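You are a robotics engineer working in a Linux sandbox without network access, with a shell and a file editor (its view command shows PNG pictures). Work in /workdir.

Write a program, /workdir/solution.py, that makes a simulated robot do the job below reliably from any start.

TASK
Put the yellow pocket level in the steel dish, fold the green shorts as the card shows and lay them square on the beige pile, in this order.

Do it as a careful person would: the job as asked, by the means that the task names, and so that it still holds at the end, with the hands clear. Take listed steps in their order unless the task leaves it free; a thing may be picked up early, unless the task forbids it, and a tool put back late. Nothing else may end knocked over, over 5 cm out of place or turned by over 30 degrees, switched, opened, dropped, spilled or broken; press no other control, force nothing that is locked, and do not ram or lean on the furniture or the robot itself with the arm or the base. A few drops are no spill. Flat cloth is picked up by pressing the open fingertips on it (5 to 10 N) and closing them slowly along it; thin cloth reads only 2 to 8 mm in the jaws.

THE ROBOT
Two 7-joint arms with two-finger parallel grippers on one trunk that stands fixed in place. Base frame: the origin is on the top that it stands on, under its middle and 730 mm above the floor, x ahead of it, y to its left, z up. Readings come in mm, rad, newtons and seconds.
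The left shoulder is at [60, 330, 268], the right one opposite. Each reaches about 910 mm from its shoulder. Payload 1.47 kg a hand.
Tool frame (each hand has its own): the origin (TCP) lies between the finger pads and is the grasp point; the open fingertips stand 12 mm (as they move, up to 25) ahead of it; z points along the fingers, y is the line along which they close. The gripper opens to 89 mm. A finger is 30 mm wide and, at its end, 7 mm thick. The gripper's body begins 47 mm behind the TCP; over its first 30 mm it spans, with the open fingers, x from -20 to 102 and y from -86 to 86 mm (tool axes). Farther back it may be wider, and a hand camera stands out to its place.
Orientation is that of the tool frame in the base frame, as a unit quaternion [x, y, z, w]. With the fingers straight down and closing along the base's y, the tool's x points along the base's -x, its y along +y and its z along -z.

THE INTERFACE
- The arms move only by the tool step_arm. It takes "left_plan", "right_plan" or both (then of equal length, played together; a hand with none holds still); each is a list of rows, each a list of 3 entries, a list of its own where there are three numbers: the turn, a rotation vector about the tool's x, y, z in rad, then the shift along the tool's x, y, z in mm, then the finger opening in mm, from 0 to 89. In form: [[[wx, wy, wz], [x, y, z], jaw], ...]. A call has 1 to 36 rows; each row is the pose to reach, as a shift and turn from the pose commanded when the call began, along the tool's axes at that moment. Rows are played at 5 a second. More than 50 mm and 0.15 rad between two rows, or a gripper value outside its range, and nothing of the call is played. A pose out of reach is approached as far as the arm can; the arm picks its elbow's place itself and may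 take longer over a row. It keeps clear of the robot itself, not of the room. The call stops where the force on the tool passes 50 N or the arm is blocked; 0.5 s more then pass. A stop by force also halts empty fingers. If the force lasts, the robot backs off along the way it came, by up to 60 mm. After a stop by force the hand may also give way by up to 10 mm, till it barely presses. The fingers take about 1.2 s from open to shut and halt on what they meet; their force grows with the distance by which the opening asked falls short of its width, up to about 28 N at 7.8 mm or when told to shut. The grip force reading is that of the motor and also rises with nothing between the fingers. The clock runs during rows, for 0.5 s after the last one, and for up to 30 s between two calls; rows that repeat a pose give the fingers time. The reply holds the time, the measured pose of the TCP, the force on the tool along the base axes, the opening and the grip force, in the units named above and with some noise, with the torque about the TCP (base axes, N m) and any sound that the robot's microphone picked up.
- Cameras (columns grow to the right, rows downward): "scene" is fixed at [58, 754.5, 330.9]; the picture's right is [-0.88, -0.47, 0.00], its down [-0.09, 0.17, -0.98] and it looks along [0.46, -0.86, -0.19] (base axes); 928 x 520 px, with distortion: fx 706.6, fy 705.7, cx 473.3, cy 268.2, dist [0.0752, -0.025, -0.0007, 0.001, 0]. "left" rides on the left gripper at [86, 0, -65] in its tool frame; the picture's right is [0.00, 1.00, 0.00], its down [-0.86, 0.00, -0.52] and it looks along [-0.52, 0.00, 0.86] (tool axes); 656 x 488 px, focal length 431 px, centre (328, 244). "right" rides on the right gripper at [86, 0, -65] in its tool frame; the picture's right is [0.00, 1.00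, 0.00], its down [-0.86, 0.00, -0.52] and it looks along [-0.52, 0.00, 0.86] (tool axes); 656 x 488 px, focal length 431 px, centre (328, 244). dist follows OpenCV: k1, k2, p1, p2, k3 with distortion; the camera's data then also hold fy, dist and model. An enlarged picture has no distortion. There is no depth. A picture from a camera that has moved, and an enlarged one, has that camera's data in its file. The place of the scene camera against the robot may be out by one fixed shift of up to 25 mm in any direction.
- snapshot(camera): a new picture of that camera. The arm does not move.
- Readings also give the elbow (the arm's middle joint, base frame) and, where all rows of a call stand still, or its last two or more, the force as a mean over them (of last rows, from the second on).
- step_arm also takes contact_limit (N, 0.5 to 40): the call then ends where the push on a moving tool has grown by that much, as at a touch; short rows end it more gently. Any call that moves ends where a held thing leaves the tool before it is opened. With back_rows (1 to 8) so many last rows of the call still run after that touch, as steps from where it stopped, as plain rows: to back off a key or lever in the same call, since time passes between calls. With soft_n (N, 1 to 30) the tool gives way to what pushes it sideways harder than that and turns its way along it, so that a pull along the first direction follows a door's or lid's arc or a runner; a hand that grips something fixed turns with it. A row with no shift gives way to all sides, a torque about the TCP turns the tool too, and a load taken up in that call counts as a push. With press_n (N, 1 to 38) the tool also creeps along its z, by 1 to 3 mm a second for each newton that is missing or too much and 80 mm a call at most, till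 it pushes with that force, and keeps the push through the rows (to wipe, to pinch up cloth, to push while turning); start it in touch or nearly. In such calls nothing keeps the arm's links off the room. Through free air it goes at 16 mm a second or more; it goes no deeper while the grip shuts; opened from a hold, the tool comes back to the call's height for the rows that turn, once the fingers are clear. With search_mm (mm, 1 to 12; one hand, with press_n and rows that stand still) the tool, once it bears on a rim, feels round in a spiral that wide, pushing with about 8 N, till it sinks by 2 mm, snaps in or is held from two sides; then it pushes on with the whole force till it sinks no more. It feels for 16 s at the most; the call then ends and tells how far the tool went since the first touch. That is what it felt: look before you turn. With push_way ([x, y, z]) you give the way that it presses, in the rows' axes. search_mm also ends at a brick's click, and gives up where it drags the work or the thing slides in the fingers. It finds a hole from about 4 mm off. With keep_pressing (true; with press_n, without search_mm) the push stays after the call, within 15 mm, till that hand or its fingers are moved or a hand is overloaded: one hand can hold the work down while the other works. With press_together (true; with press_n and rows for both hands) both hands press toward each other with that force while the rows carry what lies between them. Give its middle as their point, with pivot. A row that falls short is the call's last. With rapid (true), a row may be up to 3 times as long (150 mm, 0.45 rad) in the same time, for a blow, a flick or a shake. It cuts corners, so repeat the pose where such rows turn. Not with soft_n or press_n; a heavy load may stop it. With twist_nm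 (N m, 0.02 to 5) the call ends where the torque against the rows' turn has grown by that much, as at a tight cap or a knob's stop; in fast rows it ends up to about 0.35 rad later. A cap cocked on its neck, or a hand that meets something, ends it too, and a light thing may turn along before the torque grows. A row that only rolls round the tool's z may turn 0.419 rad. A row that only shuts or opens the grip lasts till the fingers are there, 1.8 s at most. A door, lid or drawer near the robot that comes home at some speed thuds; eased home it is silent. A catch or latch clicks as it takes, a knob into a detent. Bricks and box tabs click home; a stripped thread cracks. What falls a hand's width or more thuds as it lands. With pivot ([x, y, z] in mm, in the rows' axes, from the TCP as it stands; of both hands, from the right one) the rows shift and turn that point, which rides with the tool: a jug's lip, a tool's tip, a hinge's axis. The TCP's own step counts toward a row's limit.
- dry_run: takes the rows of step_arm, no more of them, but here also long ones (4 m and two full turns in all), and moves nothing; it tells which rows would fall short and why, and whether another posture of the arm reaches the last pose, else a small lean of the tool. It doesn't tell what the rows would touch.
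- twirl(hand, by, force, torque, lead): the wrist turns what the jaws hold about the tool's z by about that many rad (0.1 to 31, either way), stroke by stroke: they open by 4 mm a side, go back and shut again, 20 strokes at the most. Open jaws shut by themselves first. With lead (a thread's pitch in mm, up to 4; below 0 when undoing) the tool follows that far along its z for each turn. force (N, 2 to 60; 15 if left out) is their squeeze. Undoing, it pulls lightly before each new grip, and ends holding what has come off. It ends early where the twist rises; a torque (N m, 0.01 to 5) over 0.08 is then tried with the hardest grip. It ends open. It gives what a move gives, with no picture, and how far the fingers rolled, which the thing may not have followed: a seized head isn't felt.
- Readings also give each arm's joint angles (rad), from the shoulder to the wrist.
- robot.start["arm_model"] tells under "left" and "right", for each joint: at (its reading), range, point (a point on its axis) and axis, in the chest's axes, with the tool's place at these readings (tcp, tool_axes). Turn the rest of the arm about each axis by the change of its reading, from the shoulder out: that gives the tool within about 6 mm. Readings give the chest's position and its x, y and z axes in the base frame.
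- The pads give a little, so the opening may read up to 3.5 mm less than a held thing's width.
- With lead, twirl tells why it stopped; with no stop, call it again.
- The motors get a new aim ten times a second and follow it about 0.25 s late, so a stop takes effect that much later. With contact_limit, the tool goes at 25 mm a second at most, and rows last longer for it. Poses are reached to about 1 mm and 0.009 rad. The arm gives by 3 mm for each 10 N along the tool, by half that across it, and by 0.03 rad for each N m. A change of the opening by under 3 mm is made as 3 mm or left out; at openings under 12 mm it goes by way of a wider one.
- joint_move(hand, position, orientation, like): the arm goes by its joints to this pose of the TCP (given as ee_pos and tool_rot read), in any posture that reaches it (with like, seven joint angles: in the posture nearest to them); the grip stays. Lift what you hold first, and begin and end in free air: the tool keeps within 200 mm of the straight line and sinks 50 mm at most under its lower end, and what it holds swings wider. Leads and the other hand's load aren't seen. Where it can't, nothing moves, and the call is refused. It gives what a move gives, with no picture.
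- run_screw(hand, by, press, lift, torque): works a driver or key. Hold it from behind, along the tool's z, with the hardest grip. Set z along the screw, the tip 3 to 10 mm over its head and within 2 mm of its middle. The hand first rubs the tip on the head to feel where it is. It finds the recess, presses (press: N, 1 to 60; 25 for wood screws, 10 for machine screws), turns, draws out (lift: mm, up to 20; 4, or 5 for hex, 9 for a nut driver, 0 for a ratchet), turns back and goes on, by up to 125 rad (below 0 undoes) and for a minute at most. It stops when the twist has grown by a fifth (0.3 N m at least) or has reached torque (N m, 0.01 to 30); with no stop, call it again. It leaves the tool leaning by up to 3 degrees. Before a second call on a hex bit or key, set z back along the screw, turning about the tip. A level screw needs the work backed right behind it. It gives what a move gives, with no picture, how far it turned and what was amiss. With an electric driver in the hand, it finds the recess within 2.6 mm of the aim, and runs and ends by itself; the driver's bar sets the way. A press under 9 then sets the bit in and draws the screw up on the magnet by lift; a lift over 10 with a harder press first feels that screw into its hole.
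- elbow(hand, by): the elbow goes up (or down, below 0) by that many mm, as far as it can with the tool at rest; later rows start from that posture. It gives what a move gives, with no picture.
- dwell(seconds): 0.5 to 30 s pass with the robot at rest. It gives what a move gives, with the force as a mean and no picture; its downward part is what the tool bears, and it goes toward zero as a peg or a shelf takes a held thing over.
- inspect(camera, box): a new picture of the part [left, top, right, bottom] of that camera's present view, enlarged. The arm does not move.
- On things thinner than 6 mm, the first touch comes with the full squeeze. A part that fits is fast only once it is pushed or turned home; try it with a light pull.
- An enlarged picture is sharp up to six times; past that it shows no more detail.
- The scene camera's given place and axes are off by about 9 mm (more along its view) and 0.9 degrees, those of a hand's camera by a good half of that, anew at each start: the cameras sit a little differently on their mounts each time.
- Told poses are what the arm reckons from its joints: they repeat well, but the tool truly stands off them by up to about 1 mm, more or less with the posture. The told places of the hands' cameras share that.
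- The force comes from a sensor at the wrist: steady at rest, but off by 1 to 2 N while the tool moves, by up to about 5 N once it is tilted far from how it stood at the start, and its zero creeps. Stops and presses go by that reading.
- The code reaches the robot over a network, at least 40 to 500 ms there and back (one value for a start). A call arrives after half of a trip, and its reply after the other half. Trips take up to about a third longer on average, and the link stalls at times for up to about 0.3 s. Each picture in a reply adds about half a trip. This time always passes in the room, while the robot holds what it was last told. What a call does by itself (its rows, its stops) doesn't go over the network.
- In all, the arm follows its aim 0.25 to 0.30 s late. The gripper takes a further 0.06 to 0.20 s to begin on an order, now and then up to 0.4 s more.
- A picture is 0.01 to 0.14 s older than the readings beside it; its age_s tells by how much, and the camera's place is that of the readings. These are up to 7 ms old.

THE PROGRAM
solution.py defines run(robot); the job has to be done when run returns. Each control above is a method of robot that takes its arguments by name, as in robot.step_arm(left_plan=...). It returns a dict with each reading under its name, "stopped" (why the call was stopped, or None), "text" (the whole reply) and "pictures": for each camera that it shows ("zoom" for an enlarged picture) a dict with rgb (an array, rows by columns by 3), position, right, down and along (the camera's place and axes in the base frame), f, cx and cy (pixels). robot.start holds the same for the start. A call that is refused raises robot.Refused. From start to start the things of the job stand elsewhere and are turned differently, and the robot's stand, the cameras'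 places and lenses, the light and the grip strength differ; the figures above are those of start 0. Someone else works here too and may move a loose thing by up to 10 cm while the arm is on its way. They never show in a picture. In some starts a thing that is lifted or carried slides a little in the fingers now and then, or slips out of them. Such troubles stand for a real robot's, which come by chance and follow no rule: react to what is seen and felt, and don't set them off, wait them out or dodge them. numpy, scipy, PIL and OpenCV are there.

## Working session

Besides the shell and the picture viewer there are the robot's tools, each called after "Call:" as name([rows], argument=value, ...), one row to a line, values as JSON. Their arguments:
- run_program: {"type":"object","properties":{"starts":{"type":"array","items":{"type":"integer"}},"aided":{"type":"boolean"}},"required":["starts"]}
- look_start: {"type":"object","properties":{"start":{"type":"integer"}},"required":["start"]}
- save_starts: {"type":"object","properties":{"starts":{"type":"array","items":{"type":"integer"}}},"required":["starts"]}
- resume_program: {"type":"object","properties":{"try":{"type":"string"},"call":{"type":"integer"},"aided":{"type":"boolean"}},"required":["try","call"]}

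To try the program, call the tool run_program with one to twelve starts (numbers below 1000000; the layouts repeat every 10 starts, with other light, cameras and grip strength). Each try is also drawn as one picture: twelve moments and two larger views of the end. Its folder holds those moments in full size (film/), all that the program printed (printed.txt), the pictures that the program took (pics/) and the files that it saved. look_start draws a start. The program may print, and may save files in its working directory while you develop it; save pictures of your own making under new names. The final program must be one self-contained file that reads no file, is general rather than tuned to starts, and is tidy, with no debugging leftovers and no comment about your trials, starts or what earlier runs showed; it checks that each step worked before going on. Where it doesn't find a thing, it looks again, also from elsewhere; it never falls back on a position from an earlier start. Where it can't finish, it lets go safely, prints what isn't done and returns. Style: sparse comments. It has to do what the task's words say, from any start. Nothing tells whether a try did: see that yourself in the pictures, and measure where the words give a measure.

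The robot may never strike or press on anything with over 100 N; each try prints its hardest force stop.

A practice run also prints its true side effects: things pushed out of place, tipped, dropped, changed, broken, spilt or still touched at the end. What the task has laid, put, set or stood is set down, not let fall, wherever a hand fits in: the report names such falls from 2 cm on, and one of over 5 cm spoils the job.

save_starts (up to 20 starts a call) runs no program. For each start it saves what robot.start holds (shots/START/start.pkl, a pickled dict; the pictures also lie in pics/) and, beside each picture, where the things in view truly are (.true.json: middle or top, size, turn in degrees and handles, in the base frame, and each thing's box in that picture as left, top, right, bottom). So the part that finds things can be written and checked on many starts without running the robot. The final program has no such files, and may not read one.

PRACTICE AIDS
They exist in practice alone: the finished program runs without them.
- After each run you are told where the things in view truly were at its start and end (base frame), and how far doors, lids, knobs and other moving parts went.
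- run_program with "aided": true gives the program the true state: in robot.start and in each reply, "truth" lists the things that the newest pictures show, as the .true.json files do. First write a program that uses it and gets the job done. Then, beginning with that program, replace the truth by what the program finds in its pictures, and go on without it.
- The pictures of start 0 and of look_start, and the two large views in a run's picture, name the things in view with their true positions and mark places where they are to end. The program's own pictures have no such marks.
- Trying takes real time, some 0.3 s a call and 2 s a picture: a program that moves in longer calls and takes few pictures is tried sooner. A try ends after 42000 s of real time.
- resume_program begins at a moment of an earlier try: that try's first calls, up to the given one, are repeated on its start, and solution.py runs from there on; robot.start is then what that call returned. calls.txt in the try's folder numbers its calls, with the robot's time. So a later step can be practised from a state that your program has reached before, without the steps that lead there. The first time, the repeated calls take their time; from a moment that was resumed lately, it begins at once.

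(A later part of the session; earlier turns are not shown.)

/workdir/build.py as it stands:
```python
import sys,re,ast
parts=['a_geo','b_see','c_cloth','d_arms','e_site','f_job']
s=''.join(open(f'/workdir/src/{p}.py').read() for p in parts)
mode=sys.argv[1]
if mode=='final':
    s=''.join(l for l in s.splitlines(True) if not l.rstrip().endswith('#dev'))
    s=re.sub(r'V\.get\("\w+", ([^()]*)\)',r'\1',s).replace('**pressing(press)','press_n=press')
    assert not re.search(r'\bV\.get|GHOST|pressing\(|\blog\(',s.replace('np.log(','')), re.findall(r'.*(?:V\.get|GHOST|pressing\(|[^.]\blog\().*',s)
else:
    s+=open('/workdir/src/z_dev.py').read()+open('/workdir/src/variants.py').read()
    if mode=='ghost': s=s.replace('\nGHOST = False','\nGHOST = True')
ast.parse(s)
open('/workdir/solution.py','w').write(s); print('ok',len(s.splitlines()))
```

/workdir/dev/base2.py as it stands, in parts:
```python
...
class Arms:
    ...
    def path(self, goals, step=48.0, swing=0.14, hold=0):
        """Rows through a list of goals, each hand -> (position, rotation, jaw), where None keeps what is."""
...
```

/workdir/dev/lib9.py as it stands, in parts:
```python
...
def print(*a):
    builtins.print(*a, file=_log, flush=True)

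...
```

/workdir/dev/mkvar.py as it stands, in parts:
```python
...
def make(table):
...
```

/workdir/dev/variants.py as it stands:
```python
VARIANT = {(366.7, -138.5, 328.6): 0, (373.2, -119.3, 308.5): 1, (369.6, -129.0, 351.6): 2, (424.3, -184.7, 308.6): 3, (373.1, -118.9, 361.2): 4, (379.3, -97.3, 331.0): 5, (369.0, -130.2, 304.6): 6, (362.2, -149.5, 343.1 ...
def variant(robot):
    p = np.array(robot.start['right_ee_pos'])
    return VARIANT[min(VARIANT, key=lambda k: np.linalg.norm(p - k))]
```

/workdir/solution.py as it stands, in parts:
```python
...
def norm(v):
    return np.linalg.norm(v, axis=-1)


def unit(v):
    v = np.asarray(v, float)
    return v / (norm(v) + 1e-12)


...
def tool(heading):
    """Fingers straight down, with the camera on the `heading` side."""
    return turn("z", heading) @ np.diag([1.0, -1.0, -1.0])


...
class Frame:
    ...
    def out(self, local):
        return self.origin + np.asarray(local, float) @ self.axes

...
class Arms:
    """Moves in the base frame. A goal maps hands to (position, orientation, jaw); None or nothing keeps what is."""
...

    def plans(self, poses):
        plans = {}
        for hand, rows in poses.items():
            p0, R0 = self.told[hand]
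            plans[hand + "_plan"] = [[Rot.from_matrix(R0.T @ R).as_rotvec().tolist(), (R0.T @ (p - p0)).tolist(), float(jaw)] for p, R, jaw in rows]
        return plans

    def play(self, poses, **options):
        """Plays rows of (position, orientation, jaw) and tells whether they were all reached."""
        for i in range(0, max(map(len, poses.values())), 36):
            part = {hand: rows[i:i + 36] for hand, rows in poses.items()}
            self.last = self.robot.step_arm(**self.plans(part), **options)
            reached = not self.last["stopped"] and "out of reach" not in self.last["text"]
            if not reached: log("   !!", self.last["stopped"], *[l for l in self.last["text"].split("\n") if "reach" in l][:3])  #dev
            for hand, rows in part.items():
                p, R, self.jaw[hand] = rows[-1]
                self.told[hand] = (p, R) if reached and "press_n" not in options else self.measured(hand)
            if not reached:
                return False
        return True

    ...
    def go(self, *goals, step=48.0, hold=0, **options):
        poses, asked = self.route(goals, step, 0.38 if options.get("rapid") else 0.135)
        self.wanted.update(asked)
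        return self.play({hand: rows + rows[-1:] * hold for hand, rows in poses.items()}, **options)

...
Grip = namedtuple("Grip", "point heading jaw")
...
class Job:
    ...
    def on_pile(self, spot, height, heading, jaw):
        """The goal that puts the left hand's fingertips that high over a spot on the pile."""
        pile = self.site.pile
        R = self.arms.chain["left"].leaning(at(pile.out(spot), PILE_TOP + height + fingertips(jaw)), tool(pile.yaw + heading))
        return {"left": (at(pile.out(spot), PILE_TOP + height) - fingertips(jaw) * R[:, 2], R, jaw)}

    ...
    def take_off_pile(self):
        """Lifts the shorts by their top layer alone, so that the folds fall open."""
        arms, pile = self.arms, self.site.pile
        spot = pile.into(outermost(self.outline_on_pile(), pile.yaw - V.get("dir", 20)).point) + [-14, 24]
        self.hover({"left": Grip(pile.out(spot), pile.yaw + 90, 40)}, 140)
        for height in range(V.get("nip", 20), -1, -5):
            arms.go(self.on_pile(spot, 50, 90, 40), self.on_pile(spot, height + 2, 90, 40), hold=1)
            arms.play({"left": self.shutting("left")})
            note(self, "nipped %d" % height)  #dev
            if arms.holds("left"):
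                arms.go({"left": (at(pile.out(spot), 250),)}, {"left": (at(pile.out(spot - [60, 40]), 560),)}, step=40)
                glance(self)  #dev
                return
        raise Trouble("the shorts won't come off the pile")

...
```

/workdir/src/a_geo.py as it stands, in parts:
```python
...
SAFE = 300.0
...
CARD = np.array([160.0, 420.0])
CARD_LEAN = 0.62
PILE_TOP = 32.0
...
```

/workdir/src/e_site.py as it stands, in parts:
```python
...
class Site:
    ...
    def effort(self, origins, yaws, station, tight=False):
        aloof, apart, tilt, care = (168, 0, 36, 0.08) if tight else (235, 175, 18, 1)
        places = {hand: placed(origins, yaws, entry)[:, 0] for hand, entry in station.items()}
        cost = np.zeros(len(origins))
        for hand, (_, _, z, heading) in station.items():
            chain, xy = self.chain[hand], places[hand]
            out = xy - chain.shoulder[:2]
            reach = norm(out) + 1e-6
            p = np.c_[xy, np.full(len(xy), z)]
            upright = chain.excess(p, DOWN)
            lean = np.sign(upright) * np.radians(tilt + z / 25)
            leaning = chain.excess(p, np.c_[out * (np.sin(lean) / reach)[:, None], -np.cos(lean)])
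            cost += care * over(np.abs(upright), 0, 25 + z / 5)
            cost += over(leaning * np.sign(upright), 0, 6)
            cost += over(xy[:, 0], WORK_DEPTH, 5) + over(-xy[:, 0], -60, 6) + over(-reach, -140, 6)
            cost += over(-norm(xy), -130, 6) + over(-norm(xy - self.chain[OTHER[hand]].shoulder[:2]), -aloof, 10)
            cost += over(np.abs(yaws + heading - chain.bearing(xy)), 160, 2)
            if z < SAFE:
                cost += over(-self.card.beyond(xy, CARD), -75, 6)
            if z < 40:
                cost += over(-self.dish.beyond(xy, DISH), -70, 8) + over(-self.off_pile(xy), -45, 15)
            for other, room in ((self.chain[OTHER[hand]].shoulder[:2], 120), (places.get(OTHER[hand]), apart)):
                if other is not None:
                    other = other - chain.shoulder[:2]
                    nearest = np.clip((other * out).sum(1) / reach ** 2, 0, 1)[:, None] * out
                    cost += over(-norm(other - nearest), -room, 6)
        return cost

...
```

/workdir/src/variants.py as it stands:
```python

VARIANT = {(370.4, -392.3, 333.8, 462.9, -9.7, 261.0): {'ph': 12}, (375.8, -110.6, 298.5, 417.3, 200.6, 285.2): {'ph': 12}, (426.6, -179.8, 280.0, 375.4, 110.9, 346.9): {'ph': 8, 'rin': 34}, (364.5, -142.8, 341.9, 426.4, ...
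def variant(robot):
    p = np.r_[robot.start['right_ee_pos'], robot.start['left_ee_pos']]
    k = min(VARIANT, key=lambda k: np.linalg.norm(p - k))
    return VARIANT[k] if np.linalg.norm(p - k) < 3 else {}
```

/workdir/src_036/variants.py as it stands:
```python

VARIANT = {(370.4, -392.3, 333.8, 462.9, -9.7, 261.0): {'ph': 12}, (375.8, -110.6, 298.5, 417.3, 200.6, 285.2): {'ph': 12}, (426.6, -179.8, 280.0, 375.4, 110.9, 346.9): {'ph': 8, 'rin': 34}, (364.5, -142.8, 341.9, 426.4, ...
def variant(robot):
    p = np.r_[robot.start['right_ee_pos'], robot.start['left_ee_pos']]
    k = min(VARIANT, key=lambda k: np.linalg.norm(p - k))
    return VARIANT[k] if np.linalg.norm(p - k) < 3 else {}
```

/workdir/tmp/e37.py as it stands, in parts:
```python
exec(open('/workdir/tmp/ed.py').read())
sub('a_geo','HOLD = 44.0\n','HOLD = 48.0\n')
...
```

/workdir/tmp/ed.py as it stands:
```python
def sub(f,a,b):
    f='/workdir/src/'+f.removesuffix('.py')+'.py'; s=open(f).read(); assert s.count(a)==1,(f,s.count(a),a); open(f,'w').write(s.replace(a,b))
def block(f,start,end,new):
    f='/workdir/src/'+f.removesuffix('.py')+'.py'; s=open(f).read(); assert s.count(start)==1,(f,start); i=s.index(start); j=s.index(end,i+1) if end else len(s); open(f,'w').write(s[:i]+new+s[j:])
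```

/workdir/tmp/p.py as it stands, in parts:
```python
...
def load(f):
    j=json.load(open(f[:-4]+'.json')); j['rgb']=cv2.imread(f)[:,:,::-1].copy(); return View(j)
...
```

View /workdir/tmp/a.png

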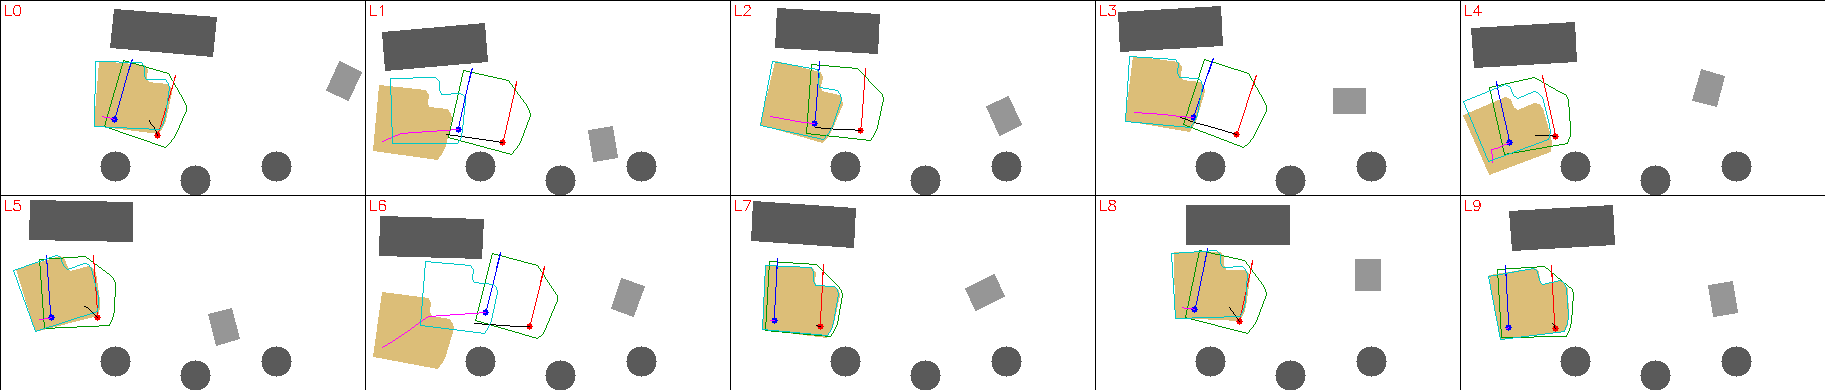

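```bash
cd /workdir; cat > tmp/e38.py <<'E'
exec(open('/workdir/tmp/ed.py').read())
sub('a_geo','CARD_LEAN = 0.62','CARD_LEAN, CARD_TOP = 0.62, 260.0')
sub('e_site','if z < SAFE:','if z < CARD_TOP:')
E
python3 tmp/e38.py; python3 tmp/plan3.py 0123456789 "[dict()]"
```

```text
{}
L 0cost 0.0    track forced 0 alone 0 shift [ 0. -0. -0.] offset [0. 0.] yaws [-4. -4. -4.] lean [5. 0. 0.] right end [236. 192.] 1.7s
L 1cost 9.3    track forced -7 alone 106 shift [  3.4 -24.6  -4.1] offset [  53. -124.] yaws [-0.  4. -5.] lean [45. 40. 18.] right end [204. 443.] 1.7s
L 2cost 2.2    track forced -2 alone 0 shift [  5.2 -14.3  -1.1] offset [  5. -15.] yaws [-14. -13. -14.] lean [37. 33. 22.] right end [209. 455.] 1.7s
L 3cost 3.3    track forced -3 alone 0 shift [ 1.7 -7.6 -2.5] offset [ 1. -8.] yaws [-9. -6. -7.] lean [49. 45. 23.] right end [248. 454.] 1.6s
L 4cost 12.2    track forced -22 alone 70 shift [   5.  -101.8  -14.7] offset [  40. -172.] yaws [18. 33. 24.] lean [48. 43. 21.] right end [217. 449.] 1.5s
L 5cost 7.8    track forced -22 alone 0 shift [  1.2 -68.9 -15.6] offset [  4. -72.] yaws [ 5. 21. 17.] lean [49. 44. 27.] right end [286. 457.] 1.6s
L 6cost 12.3    track forced 0 alone 237 shift [ 0. -0.  0.] offset [ 143. -191.] yaws [-1. -1. -8.] lean [29. 25.  0.] right end [221. 334.] 1.7s
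L 7cost 2.2    track forced -2 alone 0 shift [ 2.6 -8.3 -1. ] offset [ 2. -9.] yaws [-4. -3. -4.] lean [47. 42. 19.] right end [204. 446.] 1.6s
L 8cost 0.2    track forced 0 alone 0 shift [ 0. -0. -0.] offset [0. 0.] yaws [0. 0. 0.] lean [21. 17.  0.] right end [268. 251.] 1.7s
L 9cost 2.5    track forced -7 alone 0 shift [ 21.2 -14.1  -7.9] offset [ 21. -15.] yaws [ 3. 11. 10.] lean [49. 44. 14.] right end [218. 423.] 1.7s
```

View /workdir/tmp/a.png

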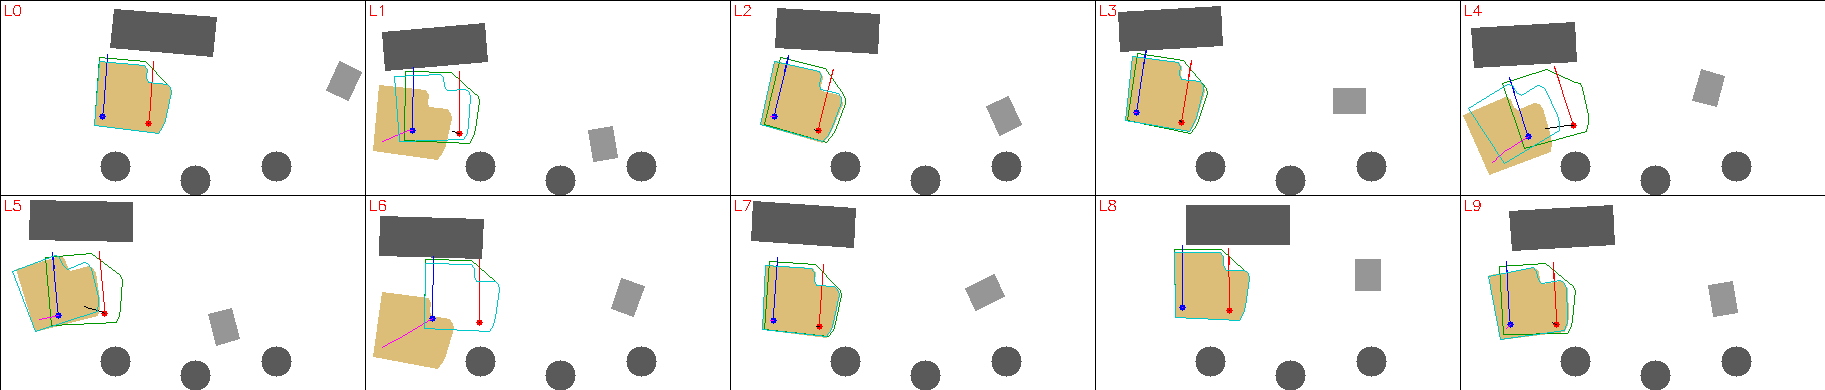

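```bash
cd /workdir; python3 build.py ghost
```

```text
ok 1535
```

Call:
run_program(starts=[161,164,165,168], aided=true)

```text
start 161: the program ran to its end; ended at 466 s after 236 calls; force stops 0; side effects: none; picture: runs/037_start161/film.png
truly, at the start (base frame, mm): yellow pocket level middle [373.0, -72.0, 16.0], turned -42.0 degrees; steel dish top [140.0, -159.0, 4.0], turned -80.0 degrees; green work shorts middle [303.0, 218.0, 27.0], its own corners (two of the hem, then the upper outer ends) [[271.0, 243.0, 1.0], [242.0, 140.0, 1.0], [433.0, 172.0, 2.0], [341.0, 286.0, 1.0]], the middle of its top edge [395.0, 318.0, 1.0], 24% lying open; steel dish middle [140.0, -159.0, 10.0], turned -80.0 degrees; folding card middle [542.0, 535.0, 130.0], turned -85.0 degrees
truly, at the end (base frame, mm): yellow pocket level middle [151.0, -171.0, 20.0], turned -170.0 degrees; steel dish top [140.0, -159.0, 4.0], turned -80.0 degrees; green work shorts middle [303.0, 218.0, 27.0], its own corners (two of the hem, then the upper outer ends) [[271.0, 243.0, 1.0], [242.0, 140.0, 1.0], [433.0, 172.0, 2.0], [341.0, 286.0, 1.0]], the middle of its top edge [395.0, 318.0, 1.0], 24% lying open
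Starting the shorts over: once more
Not done: enough

start 164: the program ran to its end; ended at 409 s after 219 calls; force stops 0; side effects: none; picture: runs/037_start164/film.png
truly, at the start (base frame, mm): yellow pocket level middle [241.0, -124.0, 16.0], turned 55.0 degrees; steel dish top [386.0, -208.0, 4.0], turned -106.0 degrees; green work shorts middle [293.0, 217.0, 27.0], its own corners (two of the hem, then the upper outer ends) [[263.0, 243.0, 1.0], [228.0, 143.0, 1.0], [420.0, 162.0, 2.0], [336.0, 282.0, 1.0]], the middle of its top edge [391.0, 311.0, 1.0], 24% lying open; steel dish middle [386.0, -208.0, 10.0], turned -106.0 degrees
truly, at the end (base frame, mm): yellow pocket level middle [388.0, -211.0, 20.0], turned -15.0 degrees; steel dish top [386.0, -208.0, 4.0], turned -106.0 degrees; green work shorts middle [293.0, 217.0, 27.0], its own corners (two of the hem, then the upper outer ends) [[263.0, 243.0, 1.0], [228.0, 143.0, 1.0], [420.0, 162.0, 2.0], [336.0, 282.0, 1.0]], the middle of its top edge [391.0, 311.0, 1.0], 24% lying open
Starting the shorts over: once more
Not done: enough

start 165: the program ran to its end; ended at 447 s after 234 calls; force stops 0; side effects: none; picture: runs/037_start165/film.png
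truly, at the start (base frame, mm): yellow pocket level middle [417.0, -161.0, 16.0], turned 72.0 degrees; steel dish top [186.0, -99.0, 4.0], turned 114.0 degrees; green work shorts middle [339.0, 149.0, 27.0], its own corners (two of the hem, then the upper outer ends) [[314.0, 179.0, 1.0], [264.0, 85.0, 1.0], [458.0, 76.0, 2.0], [392.0, 206.0, 1.0]], the middle of its top edge [450.0, 227.0, 1.0], 24% lying open; steel dish middle [186.0, -99.0, 10.0], turned 114.0 degrees; folding card middle [645.0, 479.0, 130.0], turned -91.0 degrees
truly, at the end (base frame, mm): yellow pocket level middle [195.0, -104.0, 20.0], turned 25.0 degrees; steel dish top [186.0, -99.0, 4.0], turned 114.0 degrees; green work shorts middle [339.0, 149.0, 27.0], its own corners (two of the hem, then the upper outer ends) [[314.0, 179.0, 1.0], [264.0, 85.0, 1.0], [458.0, 76.0, 2.0], [392.0, 206.0, 1.0]], the middle of its top edge [450.0, 227.0, 1.0], 24% lying open
Starting the shorts over: once more
Not done: enough

start 168: the program ran to its end; ended at 451 s after 217 calls; force stops 0; side effects: none; picture: runs/037_start168/film.png
truly, at the start (base frame, mm): yellow pocket level middle [147.0, -170.0, 16.0], turned -135.0 degrees; steel dish top [400.0, -306.0, 4.0], turned -91.0 degrees; green work shorts middle [338.0, -16.0, 27.0], its own corners (two of the hem, then the upper outer ends) [[306.0, 8.0, 1.0], [281.0, -96.0, 1.0], [470.0, -57.0, 2.0], [374.0, 53.0, 1.0]], the middle of its top edge [426.0, 88.0, 1.0], 24% lying open; folding card middle [620.0, 200.0, 130.0], turned -90.0 degrees; steel dish middle [400.0, -306.0, 10.0], turned -91.0 degrees; folded beige shorts middle [369.0, 318.0, 24.0], turned -90.0 degrees; folded beige shorts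 middle [350.0, 304.0, 8.0], turned -93.0 degrees
truly, at the end (base frame, mm): yellow pocket level middle [403.0, -313.0, 20.0], turned 180.0 degrees; steel dish top [400.0, -306.0, 4.0], turned -91.0 degrees; green work shorts middle [338.0, -16.0, 27.0], its own corners (two of the hem, then the upper outer ends) [[306.0, 8.0, 1.0], [281.0, -96.0, 1.0], [470.0, -57.0, 2.0], [374.0, 53.0, 1.0]], the middle of its top edge [426.0, 88.0, 1.0], 24% lying open; steel dish middle [400.0, -306.0, 10.0], turned -91.0 degrees
Starting the shorts over: once more
Not done: enough
```

```bash
cd /workdir; for s in 161 164 165 168; do echo "--- $s"; grep -E '!!|\?\?|^track|TROUBLE|proud|bare|Trace|nipped' runs/037_start$s/log.txt | cut -c1-260; done
```

```text
--- 161
   !! stopped in row 1 (right hand): the force on the tool changed by as much as was asked; the commanded pose now lies on the row's line, as far along as the tool got
   !! stopped in row 1 (right hand): the force on the tool changed by as much as was asked; the commanded pose now lies on the row's line, as far along as the tool got
track (160,601,5.6) (146,625,9.2) (110,769,-4.8)
   bare [(72884, 3)]
   proud [ 4.9  2.  -0.  -4. ] size [ 4.9 -2. ] turn 0.0 miss 0.0
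   bare [(72988, 3)]
   proud [ 4.9  2.  -0.  -4. ] size [ 4.9 -2. ] turn 0.0 miss 0.0
TROUBLE once more
   nipped 20 t=379.1 real=1124 | l [345, 584, 126] g0.0 F[-0.3, 0.2, 0.6]
   ?? left hand would fall short: row 7, 8, 9, 10, 11 (row 7: the arm is stretched; short by 79.0 mm and 5.184 rad; another posture of the arm reaches the last pose)
   ?? left hand would fall short: row 8, 9, 10, 11 (row 8: the arm is stretched; short by 66.0 mm and 4.974 rad; another posture of the arm reaches the last pose)
   ?? left hand would fall short: row 8, 9, 10, 11, 12 (row 8: the arm is stretched; short by 73.0 mm and 5.114 rad; another posture of the arm reaches the last pose)
   ?? left hand would fall short: row 8 (row 8: the arm is stretched; short by 76.0 mm and 5.306 rad; another posture of the arm reaches the last pose)
   ?? left hand would fall short: row 8, 9, 10, 11 (row 8: joint 7 at its end (1 is at the shoulder); short by 24.0 mm and 1.955 rad; another posture of the arm reaches the last pose)
   ?? left hand would fall short: row 8, 9, 10, 11, 12, 13, 14 (row 8: the arm is stretched; short by 74.0 mm and 5.096 rad; another posture of the arm reaches the last pose)
--- 164
   !! stopped in row 1 (right hand): the force on the tool changed by as much as was asked; the commanded pose now lies on the row's line, as far along as the tool got
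track (127,545,18.1) (68,628,32.8) (21,687,23.6)
   bare [(69331, -2)]
   proud [ 4.9  2.  -0.  -4. ] size [ 4.9 -2. ] turn 0.0 miss 0.0
   bare [(69453, -1)]
   proud [ 4.9  2.  -0.  -4. ] size [ 4.9 -2. ] turn 0.0 miss 0.0
TROUBLE once more
   nipped 20 t=324.7 real=951 | l [315, 636, 124] g0.0 F[0.0, -0.2, 0.0]
   ?? left hand would fall short: row 7, 8, 9, 10, 11, 12 (row 7: the arm would meet the robot's body; short by 30.0 mm and 2.286 rad; another posture of the arm reaches the last pose)
   ?? left hand would fall short: row 8, 9, 10, 11, 12 (row 8: the arm would meet the robot's body; short by 27.0 mm and 2.269 rad; another posture of the arm reaches the last pose)
   ?? left hand would fall short: row 7, 8, 9, 10, 11, 12 (row 7: joint 7 at its end (1 is at the shoulder); short by 37.0 mm and 2.583 rad; another posture of the arm reaches the last pose)
   ?? left hand would fall short: row 7, 8, 9, 10, 11, 12 (row 7: the arm is stretched; short by 66.0 mm and 4.573 rad; another posture of the arm reaches the last pose)
   ?? left hand would fall short: row 8, 9, 10, 11, 12 (row 8: the arm would meet the robot's body; short by 22.0 mm and 1.955 rad; another posture of the arm reaches the last pose)
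   ?? left hand would fall short: row 7, 8, 9, 10, 11, 12 (row 7: the arm is stretched; short by 70.0 mm and 4.677 rad; another posture of the arm reaches the last pose)
--- 165
   !! stopped in row 1 (right hand): the force on the tool changed by as much as was asked; the commanded pose now lies on the row's line, as far along as the tool got
   !! stopped in row 1 (right hand): the force on the tool changed by as much as was asked; the commanded pose now lies on the row's line, as far along as the tool got
track (234,550,7.3) (186,651,21.2) (188,654,17.2)
   bare [(73093, 4)]
   proud [ 4.9  2.  -0.  -4. ] size [ 4.9 -2. ] turn 0.0 miss 0.0
   bare [(72994, 4)]
   proud [ 4.9  2.  -0.  -4. ] size [ 4.9 -2. ] turn 0.0 miss 0.0
TROUBLE once more
   nipped 20 t=359.0 real=1016 | l [474, 570, 125] g0.0 F[0.0, 0.0, -0.2]
   ?? left hand would fall short: row 8, 9, 10, 11, 12, 13 (row 8: the arm is stretched; short by 61.0 mm and 4.782 rad; another posture of the arm reaches the last pose)
   ?? left hand would fall short: row 7, 8, 9, 10, 11, 12, 13, 14 (row 7: the arm is stretched; short by 65.0 mm and 4.765 rad; another posture of the arm reaches the last pose)
   ?? left hand would fall short: row 7, 8, 9, 10, 11, 12, 13 (row 7: the arm is stretched; short by 76.0 mm and 5.131 rad; another posture of the arm reaches the last pose)
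   ?? left hand would fall short: row 8, 9, 10, 11, 12 (row 8: the arm would meet the robot's body; short by 29.0 mm and 2.269 rad; another posture of the arm reaches the last pose)
   ?? left hand would fall short: row 8 (row 8: the arm is stretched; short by 71.0 mm and 5.096 rad; another posture of the arm reaches the last pose)
   ?? left hand would fall short: row 7 (row 7: the arm is stretched; short by 86.0 mm and 5.323 rad; another posture of the arm reaches the last pose)
--- 168
track (235,471,0.1) (235,471,0.1) (235,471,0.1)
   bare [(71196, 0)]
   proud [ 4.9  2.  -0.  -4. ] size [ 4.9 -2. ] turn 0.0 miss 0.0
   bare [(71280, 0)]
   proud [ 4.9  2.  -0.  -4. ] size [ 4.9 -2. ] turn 0.0 miss 0.0
TROUBLE once more
   nipped 20 t=366.4 real=1035 | l [484, 308, 125] g0.0 F[-0.2, 0.9, -0.1]
```

Call:
save_starts(starts=[180,181,182,183,184,185,186,187,188,189,194,196])

```text
shots/180: start.pkl, pics/000_scene.true.json, pics/000_right.true.json, pics/000_left.true.json
shots/181: start.pkl, pics/000_scene.true.json, pics/000_right.true.json, pics/000_left.true.json
shots/182: start.pkl, pics/000_scene.true.json, pics/000_right.true.json, pics/000_left.true.json
shots/183: start.pkl, pics/000_scene.true.json, pics/000_right.true.json, pics/000_left.true.json
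shots/184: start.pkl, pics/000_scene.true.json, pics/000_right.true.json, pics/000_left.true.json
shots/185: start.pkl, pics/000_scene.true.json, pics/000_right.true.json, pics/000_left.true.json
shots/186: start.pkl, pics/000_scene.true.json, pics/000_right.true.json, pics/000_left.true.json
shots/187: start.pkl, pics/000_scene.true.json, pics/000_right.true.json, pics/000_left.true.json
shots/188: start.pkl, pics/000_scene.true.json, pics/000_right.true.json, pics/000_left.true.json
shots/189: start.pkl, pics/000_scene.true.json, pics/000_right.true.json, pics/000_left.true.json
shots/194: start.pkl, pics/000_scene.true.json, pics/000_right.true.json, pics/000_left.true.json
shots/196: start.pkl, pics/000_scene.true.json, pics/000_right.true.json, pics/000_left.true.json
```

```bash
cd /workdir; cat > tmp/e39.py <<'E'
exec(open('/workdir/tmp/ed.py').read())
sub('f_job','Grip(pile.out(spot), pile.yaw + 90, 40)','Grip(pile.out(spot), pile.yaw - 90, 40)')
sub('f_job','self.on_pile(spot, 50, 90, 40), self.on_pile(spot, height + 2, 90, 40)','self.on_pile(spot, 50, -90, 40), self.on_pile(spot, height + 2, -90, 40)')
block('d_arms','    def plans(self, poses):','    def play(','''    def plans(self, poses):
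        plans = {}
        for hand, rows in poses.items():
            (p0, R0), last, plan = self.told[hand], np.zeros(3), []
            for p, R, jaw in rows:
                short = Rot.from_matrix(R0.T @ R).as_rotvec()
                last = min((short, short - 2 * np.pi * unit(short)), key=lambda by: norm(by - last))
                plan.append([last.tolist(), (R0.T @ (p - p0)).tolist(), float(jaw)])
            plans[hand + "_plan"] = plan
        return plans

''')
sub('d_arms','''        for i in range(0, max(map(len, poses.values())), 36):
            part = {hand: rows[i:i + 36] for hand, rows in poses.items()}
''','''        while any(poses.values()):
            count = min(next((i for i, row in enumerate(rows[:36]) if i and Rot.from_matrix(self.told[hand][1].T @ row[1]).magnitude() > 2.7), 36)
                        for hand, rows in poses.items())
            part, poses = {hand: rows[:count] for hand, rows in poses.items()}, {hand: rows[count:] for hand, rows in poses.items()}
''')
E
python3 tmp/e39.py; cat > tmp/v32.py <<'E'
import sys; sys.path.insert(0,'/workdir/dev'); from mkvar import make
make({180:dict(rin=46,nip=20),181:dict(rin=58,nip=15),182:dict(rin=46,nip=15),183:dict(rin=58,nip=20),184:dict(rin=46,nip=25),185:dict(rin=58,nip=10,dir=72),
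186:dict(rin=46,nip=20),187:dict(rin=46,nip=10,dir=72),188:dict(rin=58,nip=25),189:dict(rin=58,nip=15),194:dict(rin=58,nip=20),196:dict(rin=58,nip=15,skew=8)})
E
python3 tmp/v32.py; python3 build.py dev; python3 - <<'E'
import pickle,numpy as np,os
os.chdir('/workdir/tmp')
exec(open('/workdir/solution.py').read())
st=pickle.load(open('/workdir/shots/180/start.pkl','rb'))
class R:
    start=st; Refused=ValueError
    def step_arm(self,**k):
        for h,p in k.items():
            if 'plan' in h: print(h,len(p),np.round(p[-1][0],2),np.round(p[-1][1]))
        return dict(st,stopped=None,text='')
A=Arms(R())
A.go({'left':(np.array([300,500,400.]),tool(150))},{'left':(np.array([300,-200,400.]),tool(-150))})
E
```

```text
closest 32.197360140235084 12
ok 1541
left_plan 20 [-0.  -0.  -2.7] [ 42. 249. -50.]
left_plan 20 [-0.  -0.  -2.7] [-149. -204.  -50.]
left_plan 26 [0.  0.  2.7] [-296. -231.   -7.]
left_plan 16 [0.  0.  2.1] [130. 256.   0.]
```

Call:
run_program(starts=[180,181,182,183,184,185,186,187,188,189,194,196], aided=true)

```text
start 180: the program ran to its end; ended at 442 s after 263 calls; force stops 1, the hardest at 72 N; side effects: work shorts is still touched; picture: runs/039_start180/film.png
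truly, at the start (base frame, mm): yellow pocket level middle [279.0, -401.0, 16.0], turned 145.0 degrees; steel dish top [407.0, -601.0, 4.0], turned -113.0 degrees; green work shorts middle [326.0, -117.0, 27.0], its own corners (two of the hem, then the upper outer ends) [[300.0, -87.0, 1.0], [252.0, -182.0, 1.0], [446.0, -187.0, 2.0], [377.0, -58.0, 1.0]], the middle of its top edge [436.0, -36.0, 1.0], 24% lying open; folding card middle [612.0, 145.0, 130.0], turned -95.0 degrees; folded beige shorts middle [345.0, 255.0, 24.0], turned -95.0 degrees; folded beige shorts middle [325.0, 249.0, 8.0], turned -97.0 degrees
truly, at the end (base frame, mm): yellow pocket level middle [416.0, -607.0, 20.0], turned 155.0 degrees; steel dish top [407.0, -601.0, 4.0], turned -113.0 degrees; green work shorts middle [259.0, -326.0, 12.0], its own corners (two of the hem, then the upper outer ends) [[483.0, -426.0, 1.0], [218.0, -479.0, 1.0], [188.0, -75.0, 13.0], [358.0, -140.0, 1.0]], the middle of its top edge [196.0, -126.0, 2.0], 51% lying open; folded beige shorts middle [347.0, 260.0, 24.0], turned -94.0 degrees; folded beige shorts middle [326.0, 252.0, 8.0], turned -97.0 degrees
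Starting the shorts over: once more
Not done: enough

start 181: the program ran to its end; ended at 465 s after 262 calls; force stops 0; side effects: none; picture: runs/039_start181/film.png
truly, at the start (base frame, mm): yellow pocket level middle [373.0, -72.0, 16.0], turned -42.0 degrees; steel dish top [140.0, -160.0, 4.0], turned -80.0 degrees; green work shorts middle [303.0, 218.0, 27.0], its own corners (two of the hem, then the upper outer ends) [[271.0, 243.0, 1.0], [242.0, 140.0, 1.0], [433.0, 172.0, 2.0], [341.0, 286.0, 1.0]], the middle of its top edge [395.0, 318.0, 1.0], 24% lying open; folding card middle [542.0, 535.0, 130.0], turned -85.0 degrees; steel dish middle [140.0, -160.0, 10.0], turned -80.0 degrees
truly, at the end (base frame, mm): yellow pocket level middle [148.0, -141.0, 20.0], turned 45.0 degrees; steel dish top [140.0, -159.0, 4.0], turned -80.0 degrees; green work shorts middle [255.0, 36.0, 17.0], its own corners (two of the hem, then the upper outer ends) [[537.0, -117.0, 15.0], [144.0, 268.0, 11.0], [165.0, 20.0, 5.0], [114.0, -131.0, 10.0]], the middle of its top edge [234.0, -53.0, 1.0], 59% lying open
Starting the shorts over: the shorts don't lie neatly on the pile
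Not done: enough

start 182: the program ran to its end; ended at 477 s after 251 calls; force stops 0; side effects: none; picture: runs/039_start182/film.png
truly, at the start (base frame, mm): yellow pocket level middle [344.0, -123.0, 16.0], turned -94.0 degrees; steel dish top [266.0, -310.0, 4.0], turned -64.0 degrees; green work shorts middle [338.0, 153.0, 27.0], its own corners (two of the hem, then the upper outer ends) [[308.0, 180.0, 1.0], [273.0, 79.0, 1.0], [465.0, 99.0, 2.0], [381.0, 219.0, 1.0]], the middle of its top edge [436.0, 248.0, 1.0], 24% lying open; steel dish middle [266.0, -310.0, 10.0], turned -64.0 degrees
truly, at the end (base frame, mm): yellow pocket level middle [275.0, -312.0, 20.0], turned -145.0 degrees; steel dish top [266.0, -310.0, 4.0], turned -64.0 degrees; green work shorts middle [561.0, -104.0, 15.0], its own corners (two of the hem, then the upper outer ends) [[559.0, -381.0, 6.0], [594.0, -260.0, 19.0], [613.0, 122.0, 13.0], [603.0, -55.0, 4.0]], the middle of its top edge [644.0, 54.0, 11.0], 35% lying open; steel dish middle [266.0, -310.0, 10.0], turned -64.0 degrees
Starting the shorts over: the cloth slipped out of the fingers
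Starting the shorts over: the shorts don't lie neatly on the pile
Not done: enough

start 183: the program ran to its end; ended at 496 s after 238 calls; force stops 0; side effects: none; picture: runs/039_start183/film.png
truly, at the start (base frame, mm): yellow pocket level middle [227.0, -83.0, 16.0], turned 154.0 degrees; steel dish top [318.0, -234.0, 4.0], turned -178.0 degrees; green work shorts middle [294.0, 156.0, 27.0], its own corners (two of the hem, then the upper outer ends) [[269.0, 187.0, 1.0], [220.0, 92.0, 1.0], [413.0, 85.0, 2.0], [346.0, 215.0, 1.0]], the middle of its top edge [405.0, 236.0, 1.0], 24% lying open; steel dish middle [318.0, -234.0, 10.0], turned -178.0 degrees; folding card middle [622.0, 508.0, 130.0], turned -87.0 degrees; folded beige shorts middle [355.0, 509.0, 24.0], turned -98.0 degrees; folded beige shorts middle [337.0, 506.0, 8.0], turned -100.0 degrees
truly, at the end (base frame, mm): yellow pocket level middle [321.0, -236.0, 20.0], turned -90.0 degrees; steel dish top [318.0, -234.0, 4.0], turned -178.0 degrees; green work shorts middle [473.0, -82.0, 22.0], its own corners (two of the hem, then the upper outer ends) [[580.0, 251.0, 16.0], [526.0, -277.0, 9.0], [392.0, -260.0, 8.0], [405.0, 14.0, 6.0]], the middle of its top edge [355.0, -131.0, 3.0], 38% lying open; folding card middle [648.0, 509.0, 130.0], turned -86.0 degrees
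Starting the shorts over: the shorts don't lie neatly on the pile
Starting the shorts over: the cloth slipped out of the fingers
Starting the shorts over: the cloth slipped out of the fingers
Not done: enough

start 184: the program ran to its end; ended at 491 s after 239 calls; force stops 1, the hardest at 103 N; side effects: none; picture: runs/039_start184/film.png
truly, at the start (base frame, mm): yellow pocket level middle [241.0, -124.0, 16.0], turned 55.0 degrees; steel dish top [386.0, -208.0, 4.0], turned -106.0 degrees; green work shorts middle [293.0, 217.0, 27.0], its own corners (two of the hem, then the upper outer ends) [[263.0, 243.0, 1.0], [228.0, 143.0, 1.0], [420.0, 162.0, 2.0], [336.0, 282.0, 1.0]], the middle of its top edge [391.0, 311.0, 1.0], 24% lying open; steel dish middle [386.0, -208.0, 10.0], turned -106.0 degrees; folding card middle [561.0, 528.0, 130.0], turned -87.0 degrees
truly, at the end (base frame, mm): yellow pocket level middle [388.0, -204.0, 20.0], turned -11.0 degrees; steel dish top [386.0, -208.0, 4.0], turned -106.0 degrees; green work shorts middle [186.0, 593.0, 42.0], its own corners (two of the hem, then the upper outer ends) [[324.0, 472.0, 34.0], [260.0, 426.0, 4.0], [335.0, 601.0, 57.0], [314.0, 597.0, 51.0]], the middle of its top edge [278.0, 758.0, 37.0], 31% lying open
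Starting the shorts over: the shorts don't lie neatly on the pile
Not done: enough

start 185: the program ran to its end; ended at 468 s after 245 calls; force stops 0; side effects: none; picture: runs/039_start185/film.png
truly, at the start (base frame, mm): yellow pocket level middle [417.0, -161.0, 16.0], turned 72.0 degrees; steel dish top [186.0, -99.0, 4.0], turned 114.0 degrees; green work shorts middle [339.0, 148.0, 27.0], its own corners (two of the hem, then the upper outer ends) [[314.0, 179.0, 1.0], [264.0, 85.0, 1.0], [458.0, 76.0, 2.0], [392.0, 206.0, 1.0]], the middle of its top edge [451.0, 227.0, 1.0], 24% lying open; steel dish middle [186.0, -99.0, 10.0], turned 114.0 degrees; folding card middle [645.0, 479.0, 130.0], turned -91.0 degrees
truly, at the end (base frame, mm): yellow pocket level middle [193.0, -109.0, 20.0], turned 25.0 degrees; steel dish top [188.0, -104.0, 4.0], turned 114.0 degrees; green work shorts middle [530.0, -149.0, 14.0], its own corners (two of the hem, then the upper outer ends) [[553.0, 228.0, 12.0], [343.0, -234.0, 2.0], [594.0, -386.0, 50.0], [475.0, -187.0, 19.0]], the middle of its top edge [526.0, -309.0, 16.0], 43% lying open; folding card middle [645.0, 479.0, 130.0], turned -91.0 degrees
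Starting the shorts over: the shorts don't lie neatly on the pile
Not done: enough

start 186: the program ran to its end; ended at 539 s after 260 calls; force stops 0; side effects: none; picture: runs/039_start186/film.png
truly, at the start (base frame, mm): yellow pocket level middle [276.0, -66.0, 16.0], turned -144.0 degrees; steel dish top [323.0, -267.0, 4.0], turned -109.0 degrees; green work shorts middle [302.0, 158.0, 27.0], its own corners (two of the hem, then the upper outer ends) [[271.0, 183.0, 1.0], [240.0, 81.0, 1.0], [432.0, 109.0, 2.0], [342.0, 224.0, 1.0]], the middle of its top edge [396.0, 256.0, 1.0], 24% lying open; steel dish middle [323.0, -267.0, 10.0], turned -109.0 degrees
truly, at the end (base frame, mm): yellow pocket level middle [324.0, -272.0, 20.0], turned 160.0 degrees; steel dish top [323.0, -267.0, 4.0], turned -109.0 degrees; green work shorts middle [500.0, 69.0, 17.0], its own corners (two of the hem, then the upper outer ends) [[534.0, -259.0, 1.0], [612.0, 298.0, 10.0], [577.0, 228.0, 6.0], [429.0, 124.0, 41.0]], the middle of its top edge [545.0, 173.0, 45.0], 33% lying open; folding card middle [570.0, 542.0, 130.0], turned -92.0 degrees
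Starting the shorts over: the shorts don't lie neatly on the pile
Not done: enough

start 187: the program ran to its end; ended at 436 s after 245 calls; force stops 0; side effects: none; picture: runs/039_start187/film.png
truly, at the start (base frame, mm): yellow pocket level middle [198.0, -185.0, 16.0], turned -168.0 degrees; steel dish top [330.0, -230.0, 4.0], turned -153.0 degrees; green work shorts middle [361.0, 179.0, 27.0], its own corners (two of the hem, then the upper outer ends) [[331.0, 205.0, 1.0], [298.0, 104.0, 1.0], [490.0, 127.0, 2.0], [403.0, 245.0, 1.0]], the middle of its top edge [457.0, 275.0, 1.0], 24% lying open; steel dish middle [330.0, -230.0, 10.0], turned -153.0 degrees
truly, at the end (base frame, mm): yellow pocket level middle [343.0, -236.0, 20.0], turned 115.0 degrees; steel dish top [330.0, -230.0, 4.0], turned -153.0 degrees; green work shorts middle [499.0, -51.0, 12.0], its own corners (two of the hem, then the upper outer ends) [[639.0, 267.0, 13.0], [239.0, -153.0, 1.0], [637.0, -286.0, 5.0], [399.0, -96.0, 10.0]], the middle of its top edge [497.0, -223.0, 22.0], 46% lying open; folding card middle [633.0, 534.0, 130.0], turned -94.0 degrees
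Starting the shorts over: once more
Not done: enough

start 188: the program ran to its end; ended at 377 s after 186 calls; force stops 0; side effects: none; picture: runs/039_start188/film.png
truly, at the start (base frame, mm): yellow pocket level middle [147.0, -170.0, 16.0], turned -135.0 degrees; steel dish top [400.0, -306.0, 4.0], turned -91.0 degrees; green work shorts middle [338.0, -16.0, 27.0], its own corners (two of the hem, then the upper outer ends) [[306.0, 8.0, 1.0], [281.0, -96.0, 1.0], [470.0, -57.0, 2.0], [374.0, 53.0, 1.0]], the middle of its top edge [426.0, 88.0, 1.0], 24% lying open; folding card middle [620.0, 200.0, 130.0], turned -90.0 degrees; steel dish middle [400.0, -306.0, 10.0], turned -91.0 degrees; folded beige shorts middle [369.0, 318.0, 24.0], turned -90.0 degrees; folded beige shorts middle [350.0, 304.0, 8.0], turned -93.0 degrees
truly, at the end (base frame, mm): yellow pocket level middle [405.0, -313.0, 20.0], turned 180.0 degrees; steel dish top [400.0, -305.0, 4.0], turned -91.0 degrees; green work shorts middle [453.0, -19.0, 17.0], its own corners (two of the hem, then the upper outer ends) [[563.0, -241.0, 21.0], [435.0, 280.0, 44.0], [255.0, 129.0, 14.0], [347.0, -143.0, 2.0]], the middle of its top edge [274.0, -48.0, 3.0], 46% lying open; steel dish middle [400.0, -305.0, 10.0], turned -91.0 degrees; folded beige shorts middle [369.0, 318.0, 24.0], turned -90.0 degrees; folded beige shorts middle [350.0, 304.0, 8.0], turned -93.0 degrees; folding card middle [620.0, 200.0, 130.0], turned -90.0 degrees
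Starting the shorts over: the corner is no longer there
Starting the shorts over: the corner is no longer there
Starting the shorts over: the corner is no longer there
Starting the shorts over: the corner is no longer there
Starting the shorts over: the corner is no longer there
Not done: the shorts are not folded neatly on the pile

start 189: the program ran to its end; ended at 506 s after 249 calls; force stops 0; side effects: none; picture: runs/039_start189/film.png
truly, at the start (base frame, mm): yellow pocket level middle [61.0, -172.0, 16.0], turned 145.0 degrees; steel dish top [313.0, -265.0, 4.0], turned -80.0 degrees; green work shorts middle [316.0, 119.0, 27.0], its own corners (two of the hem, then the upper outer ends) [[280.0, 135.0, 1.0], [277.0, 29.0, 1.0], [454.0, 106.0, 2.0], [337.0, 194.0, 1.0]], the middle of its top edge [381.0, 239.0, 1.0], 24% lying open; steel dish middle [313.0, -265.0, 10.0], turned -80.0 degrees
truly, at the end (base frame, mm): yellow pocket level middle [333.0, -282.0, 20.0], turned 12.0 degrees; steel dish top [315.0, -268.0, 4.0], turned -83.0 degrees; green work shorts middle [283.0, 516.0, 43.0], its own corners (two of the hem, then the upper outer ends) [[377.0, 391.0, 38.0], [355.0, 403.0, 36.0], [406.0, 483.0, 49.0], [412.0, 511.0, 36.0]], the middle of its top edge [412.0, 652.0, 46.0], 30% lying open; steel dish middle [315.0, -268.0, 10.0], turned -83.0 degrees
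Starting the shorts over: the shorts don't lie neatly on the pile
Not done: enough

start 194: the program ran to its end; ended at 428 s after 243 calls; force stops 0; side effects: none; picture: runs/039_start194/film.png
truly, at the start (base frame, mm): yellow pocket level middle [241.0, -124.0, 16.0], turned 55.0 degrees; steel dish top [386.0, -208.0, 4.0], turned -106.0 degrees; green work shorts middle [293.0, 217.0, 27.0], its own corners (two of the hem, then the upper outer ends) [[263.0, 243.0, 1.0], [228.0, 143.0, 1.0], [420.0, 162.0, 2.0], [336.0, 282.0, 1.0]], the middle of its top edge [391.0, 311.0, 1.0], 24% lying open; steel dish middle [386.0, -208.0, 10.0], turned -106.0 degrees
truly, at the end (base frame, mm): steel dish top [386.0, -208.0, 4.0], turned -106.0 degrees; green work shorts middle [497.0, -50.0, 15.0], its own corners (two of the hem, then the upper outer ends) [[610.0, -309.0, 29.0], [608.0, 258.0, 9.0], [360.0, 124.0, 8.0], [326.0, -225.0, 30.0]], the middle of its top edge [317.0, -60.0, 9.0], 50% lying open; steel dish middle [386.0, -208.0, 10.0], turned -106.0 degrees
Starting the shorts over: the shorts don't lie neatly on the pile
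Not done: enough

start 196: the program ran to its end; ended at 437 s after 243 calls; force stops 0; side effects: none; picture: runs/039_start196/film.png
truly, at the start (base frame, mm): yellow pocket level middle [276.0, -66.0, 16.0], turned -144.0 degrees; steel dish top [323.0, -267.0, 4.0], turned -109.0 degrees; green work shorts middle [302.0, 158.0, 27.0], its own corners (two of the hem, then the upper outer ends) [[271.0, 183.0, 1.0], [240.0, 81.0, 1.0], [432.0, 109.0, 2.0], [342.0, 224.0, 1.0]], the middle of its top edge [396.0, 256.0, 1.0], 24% lying open; steel dish middle [323.0, -267.0, 10.0], turned -109.0 degrees
truly, at the end (base frame, mm): yellow pocket level middle [323.0, -271.0, 20.0], turned 160.0 degrees; steel dish top [323.0, -267.0, 4.0], turned -109.0 degrees; green work shorts middle [504.0, 51.0, 13.0], its own corners (two of the hem, then the upper outer ends) [[540.0, -255.0, 11.0], [282.0, 252.0, 15.0], [618.0, 292.0, 25.0], [393.0, 112.0, 13.0]], the middle of its top edge [545.0, 195.0, 6.0], 52% lying open; folding card middle [570.0, 542.0, 130.0], turned -92.0 degrees
Starting the shorts over: the shorts don't lie neatly on the pile
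Not done: enough
```

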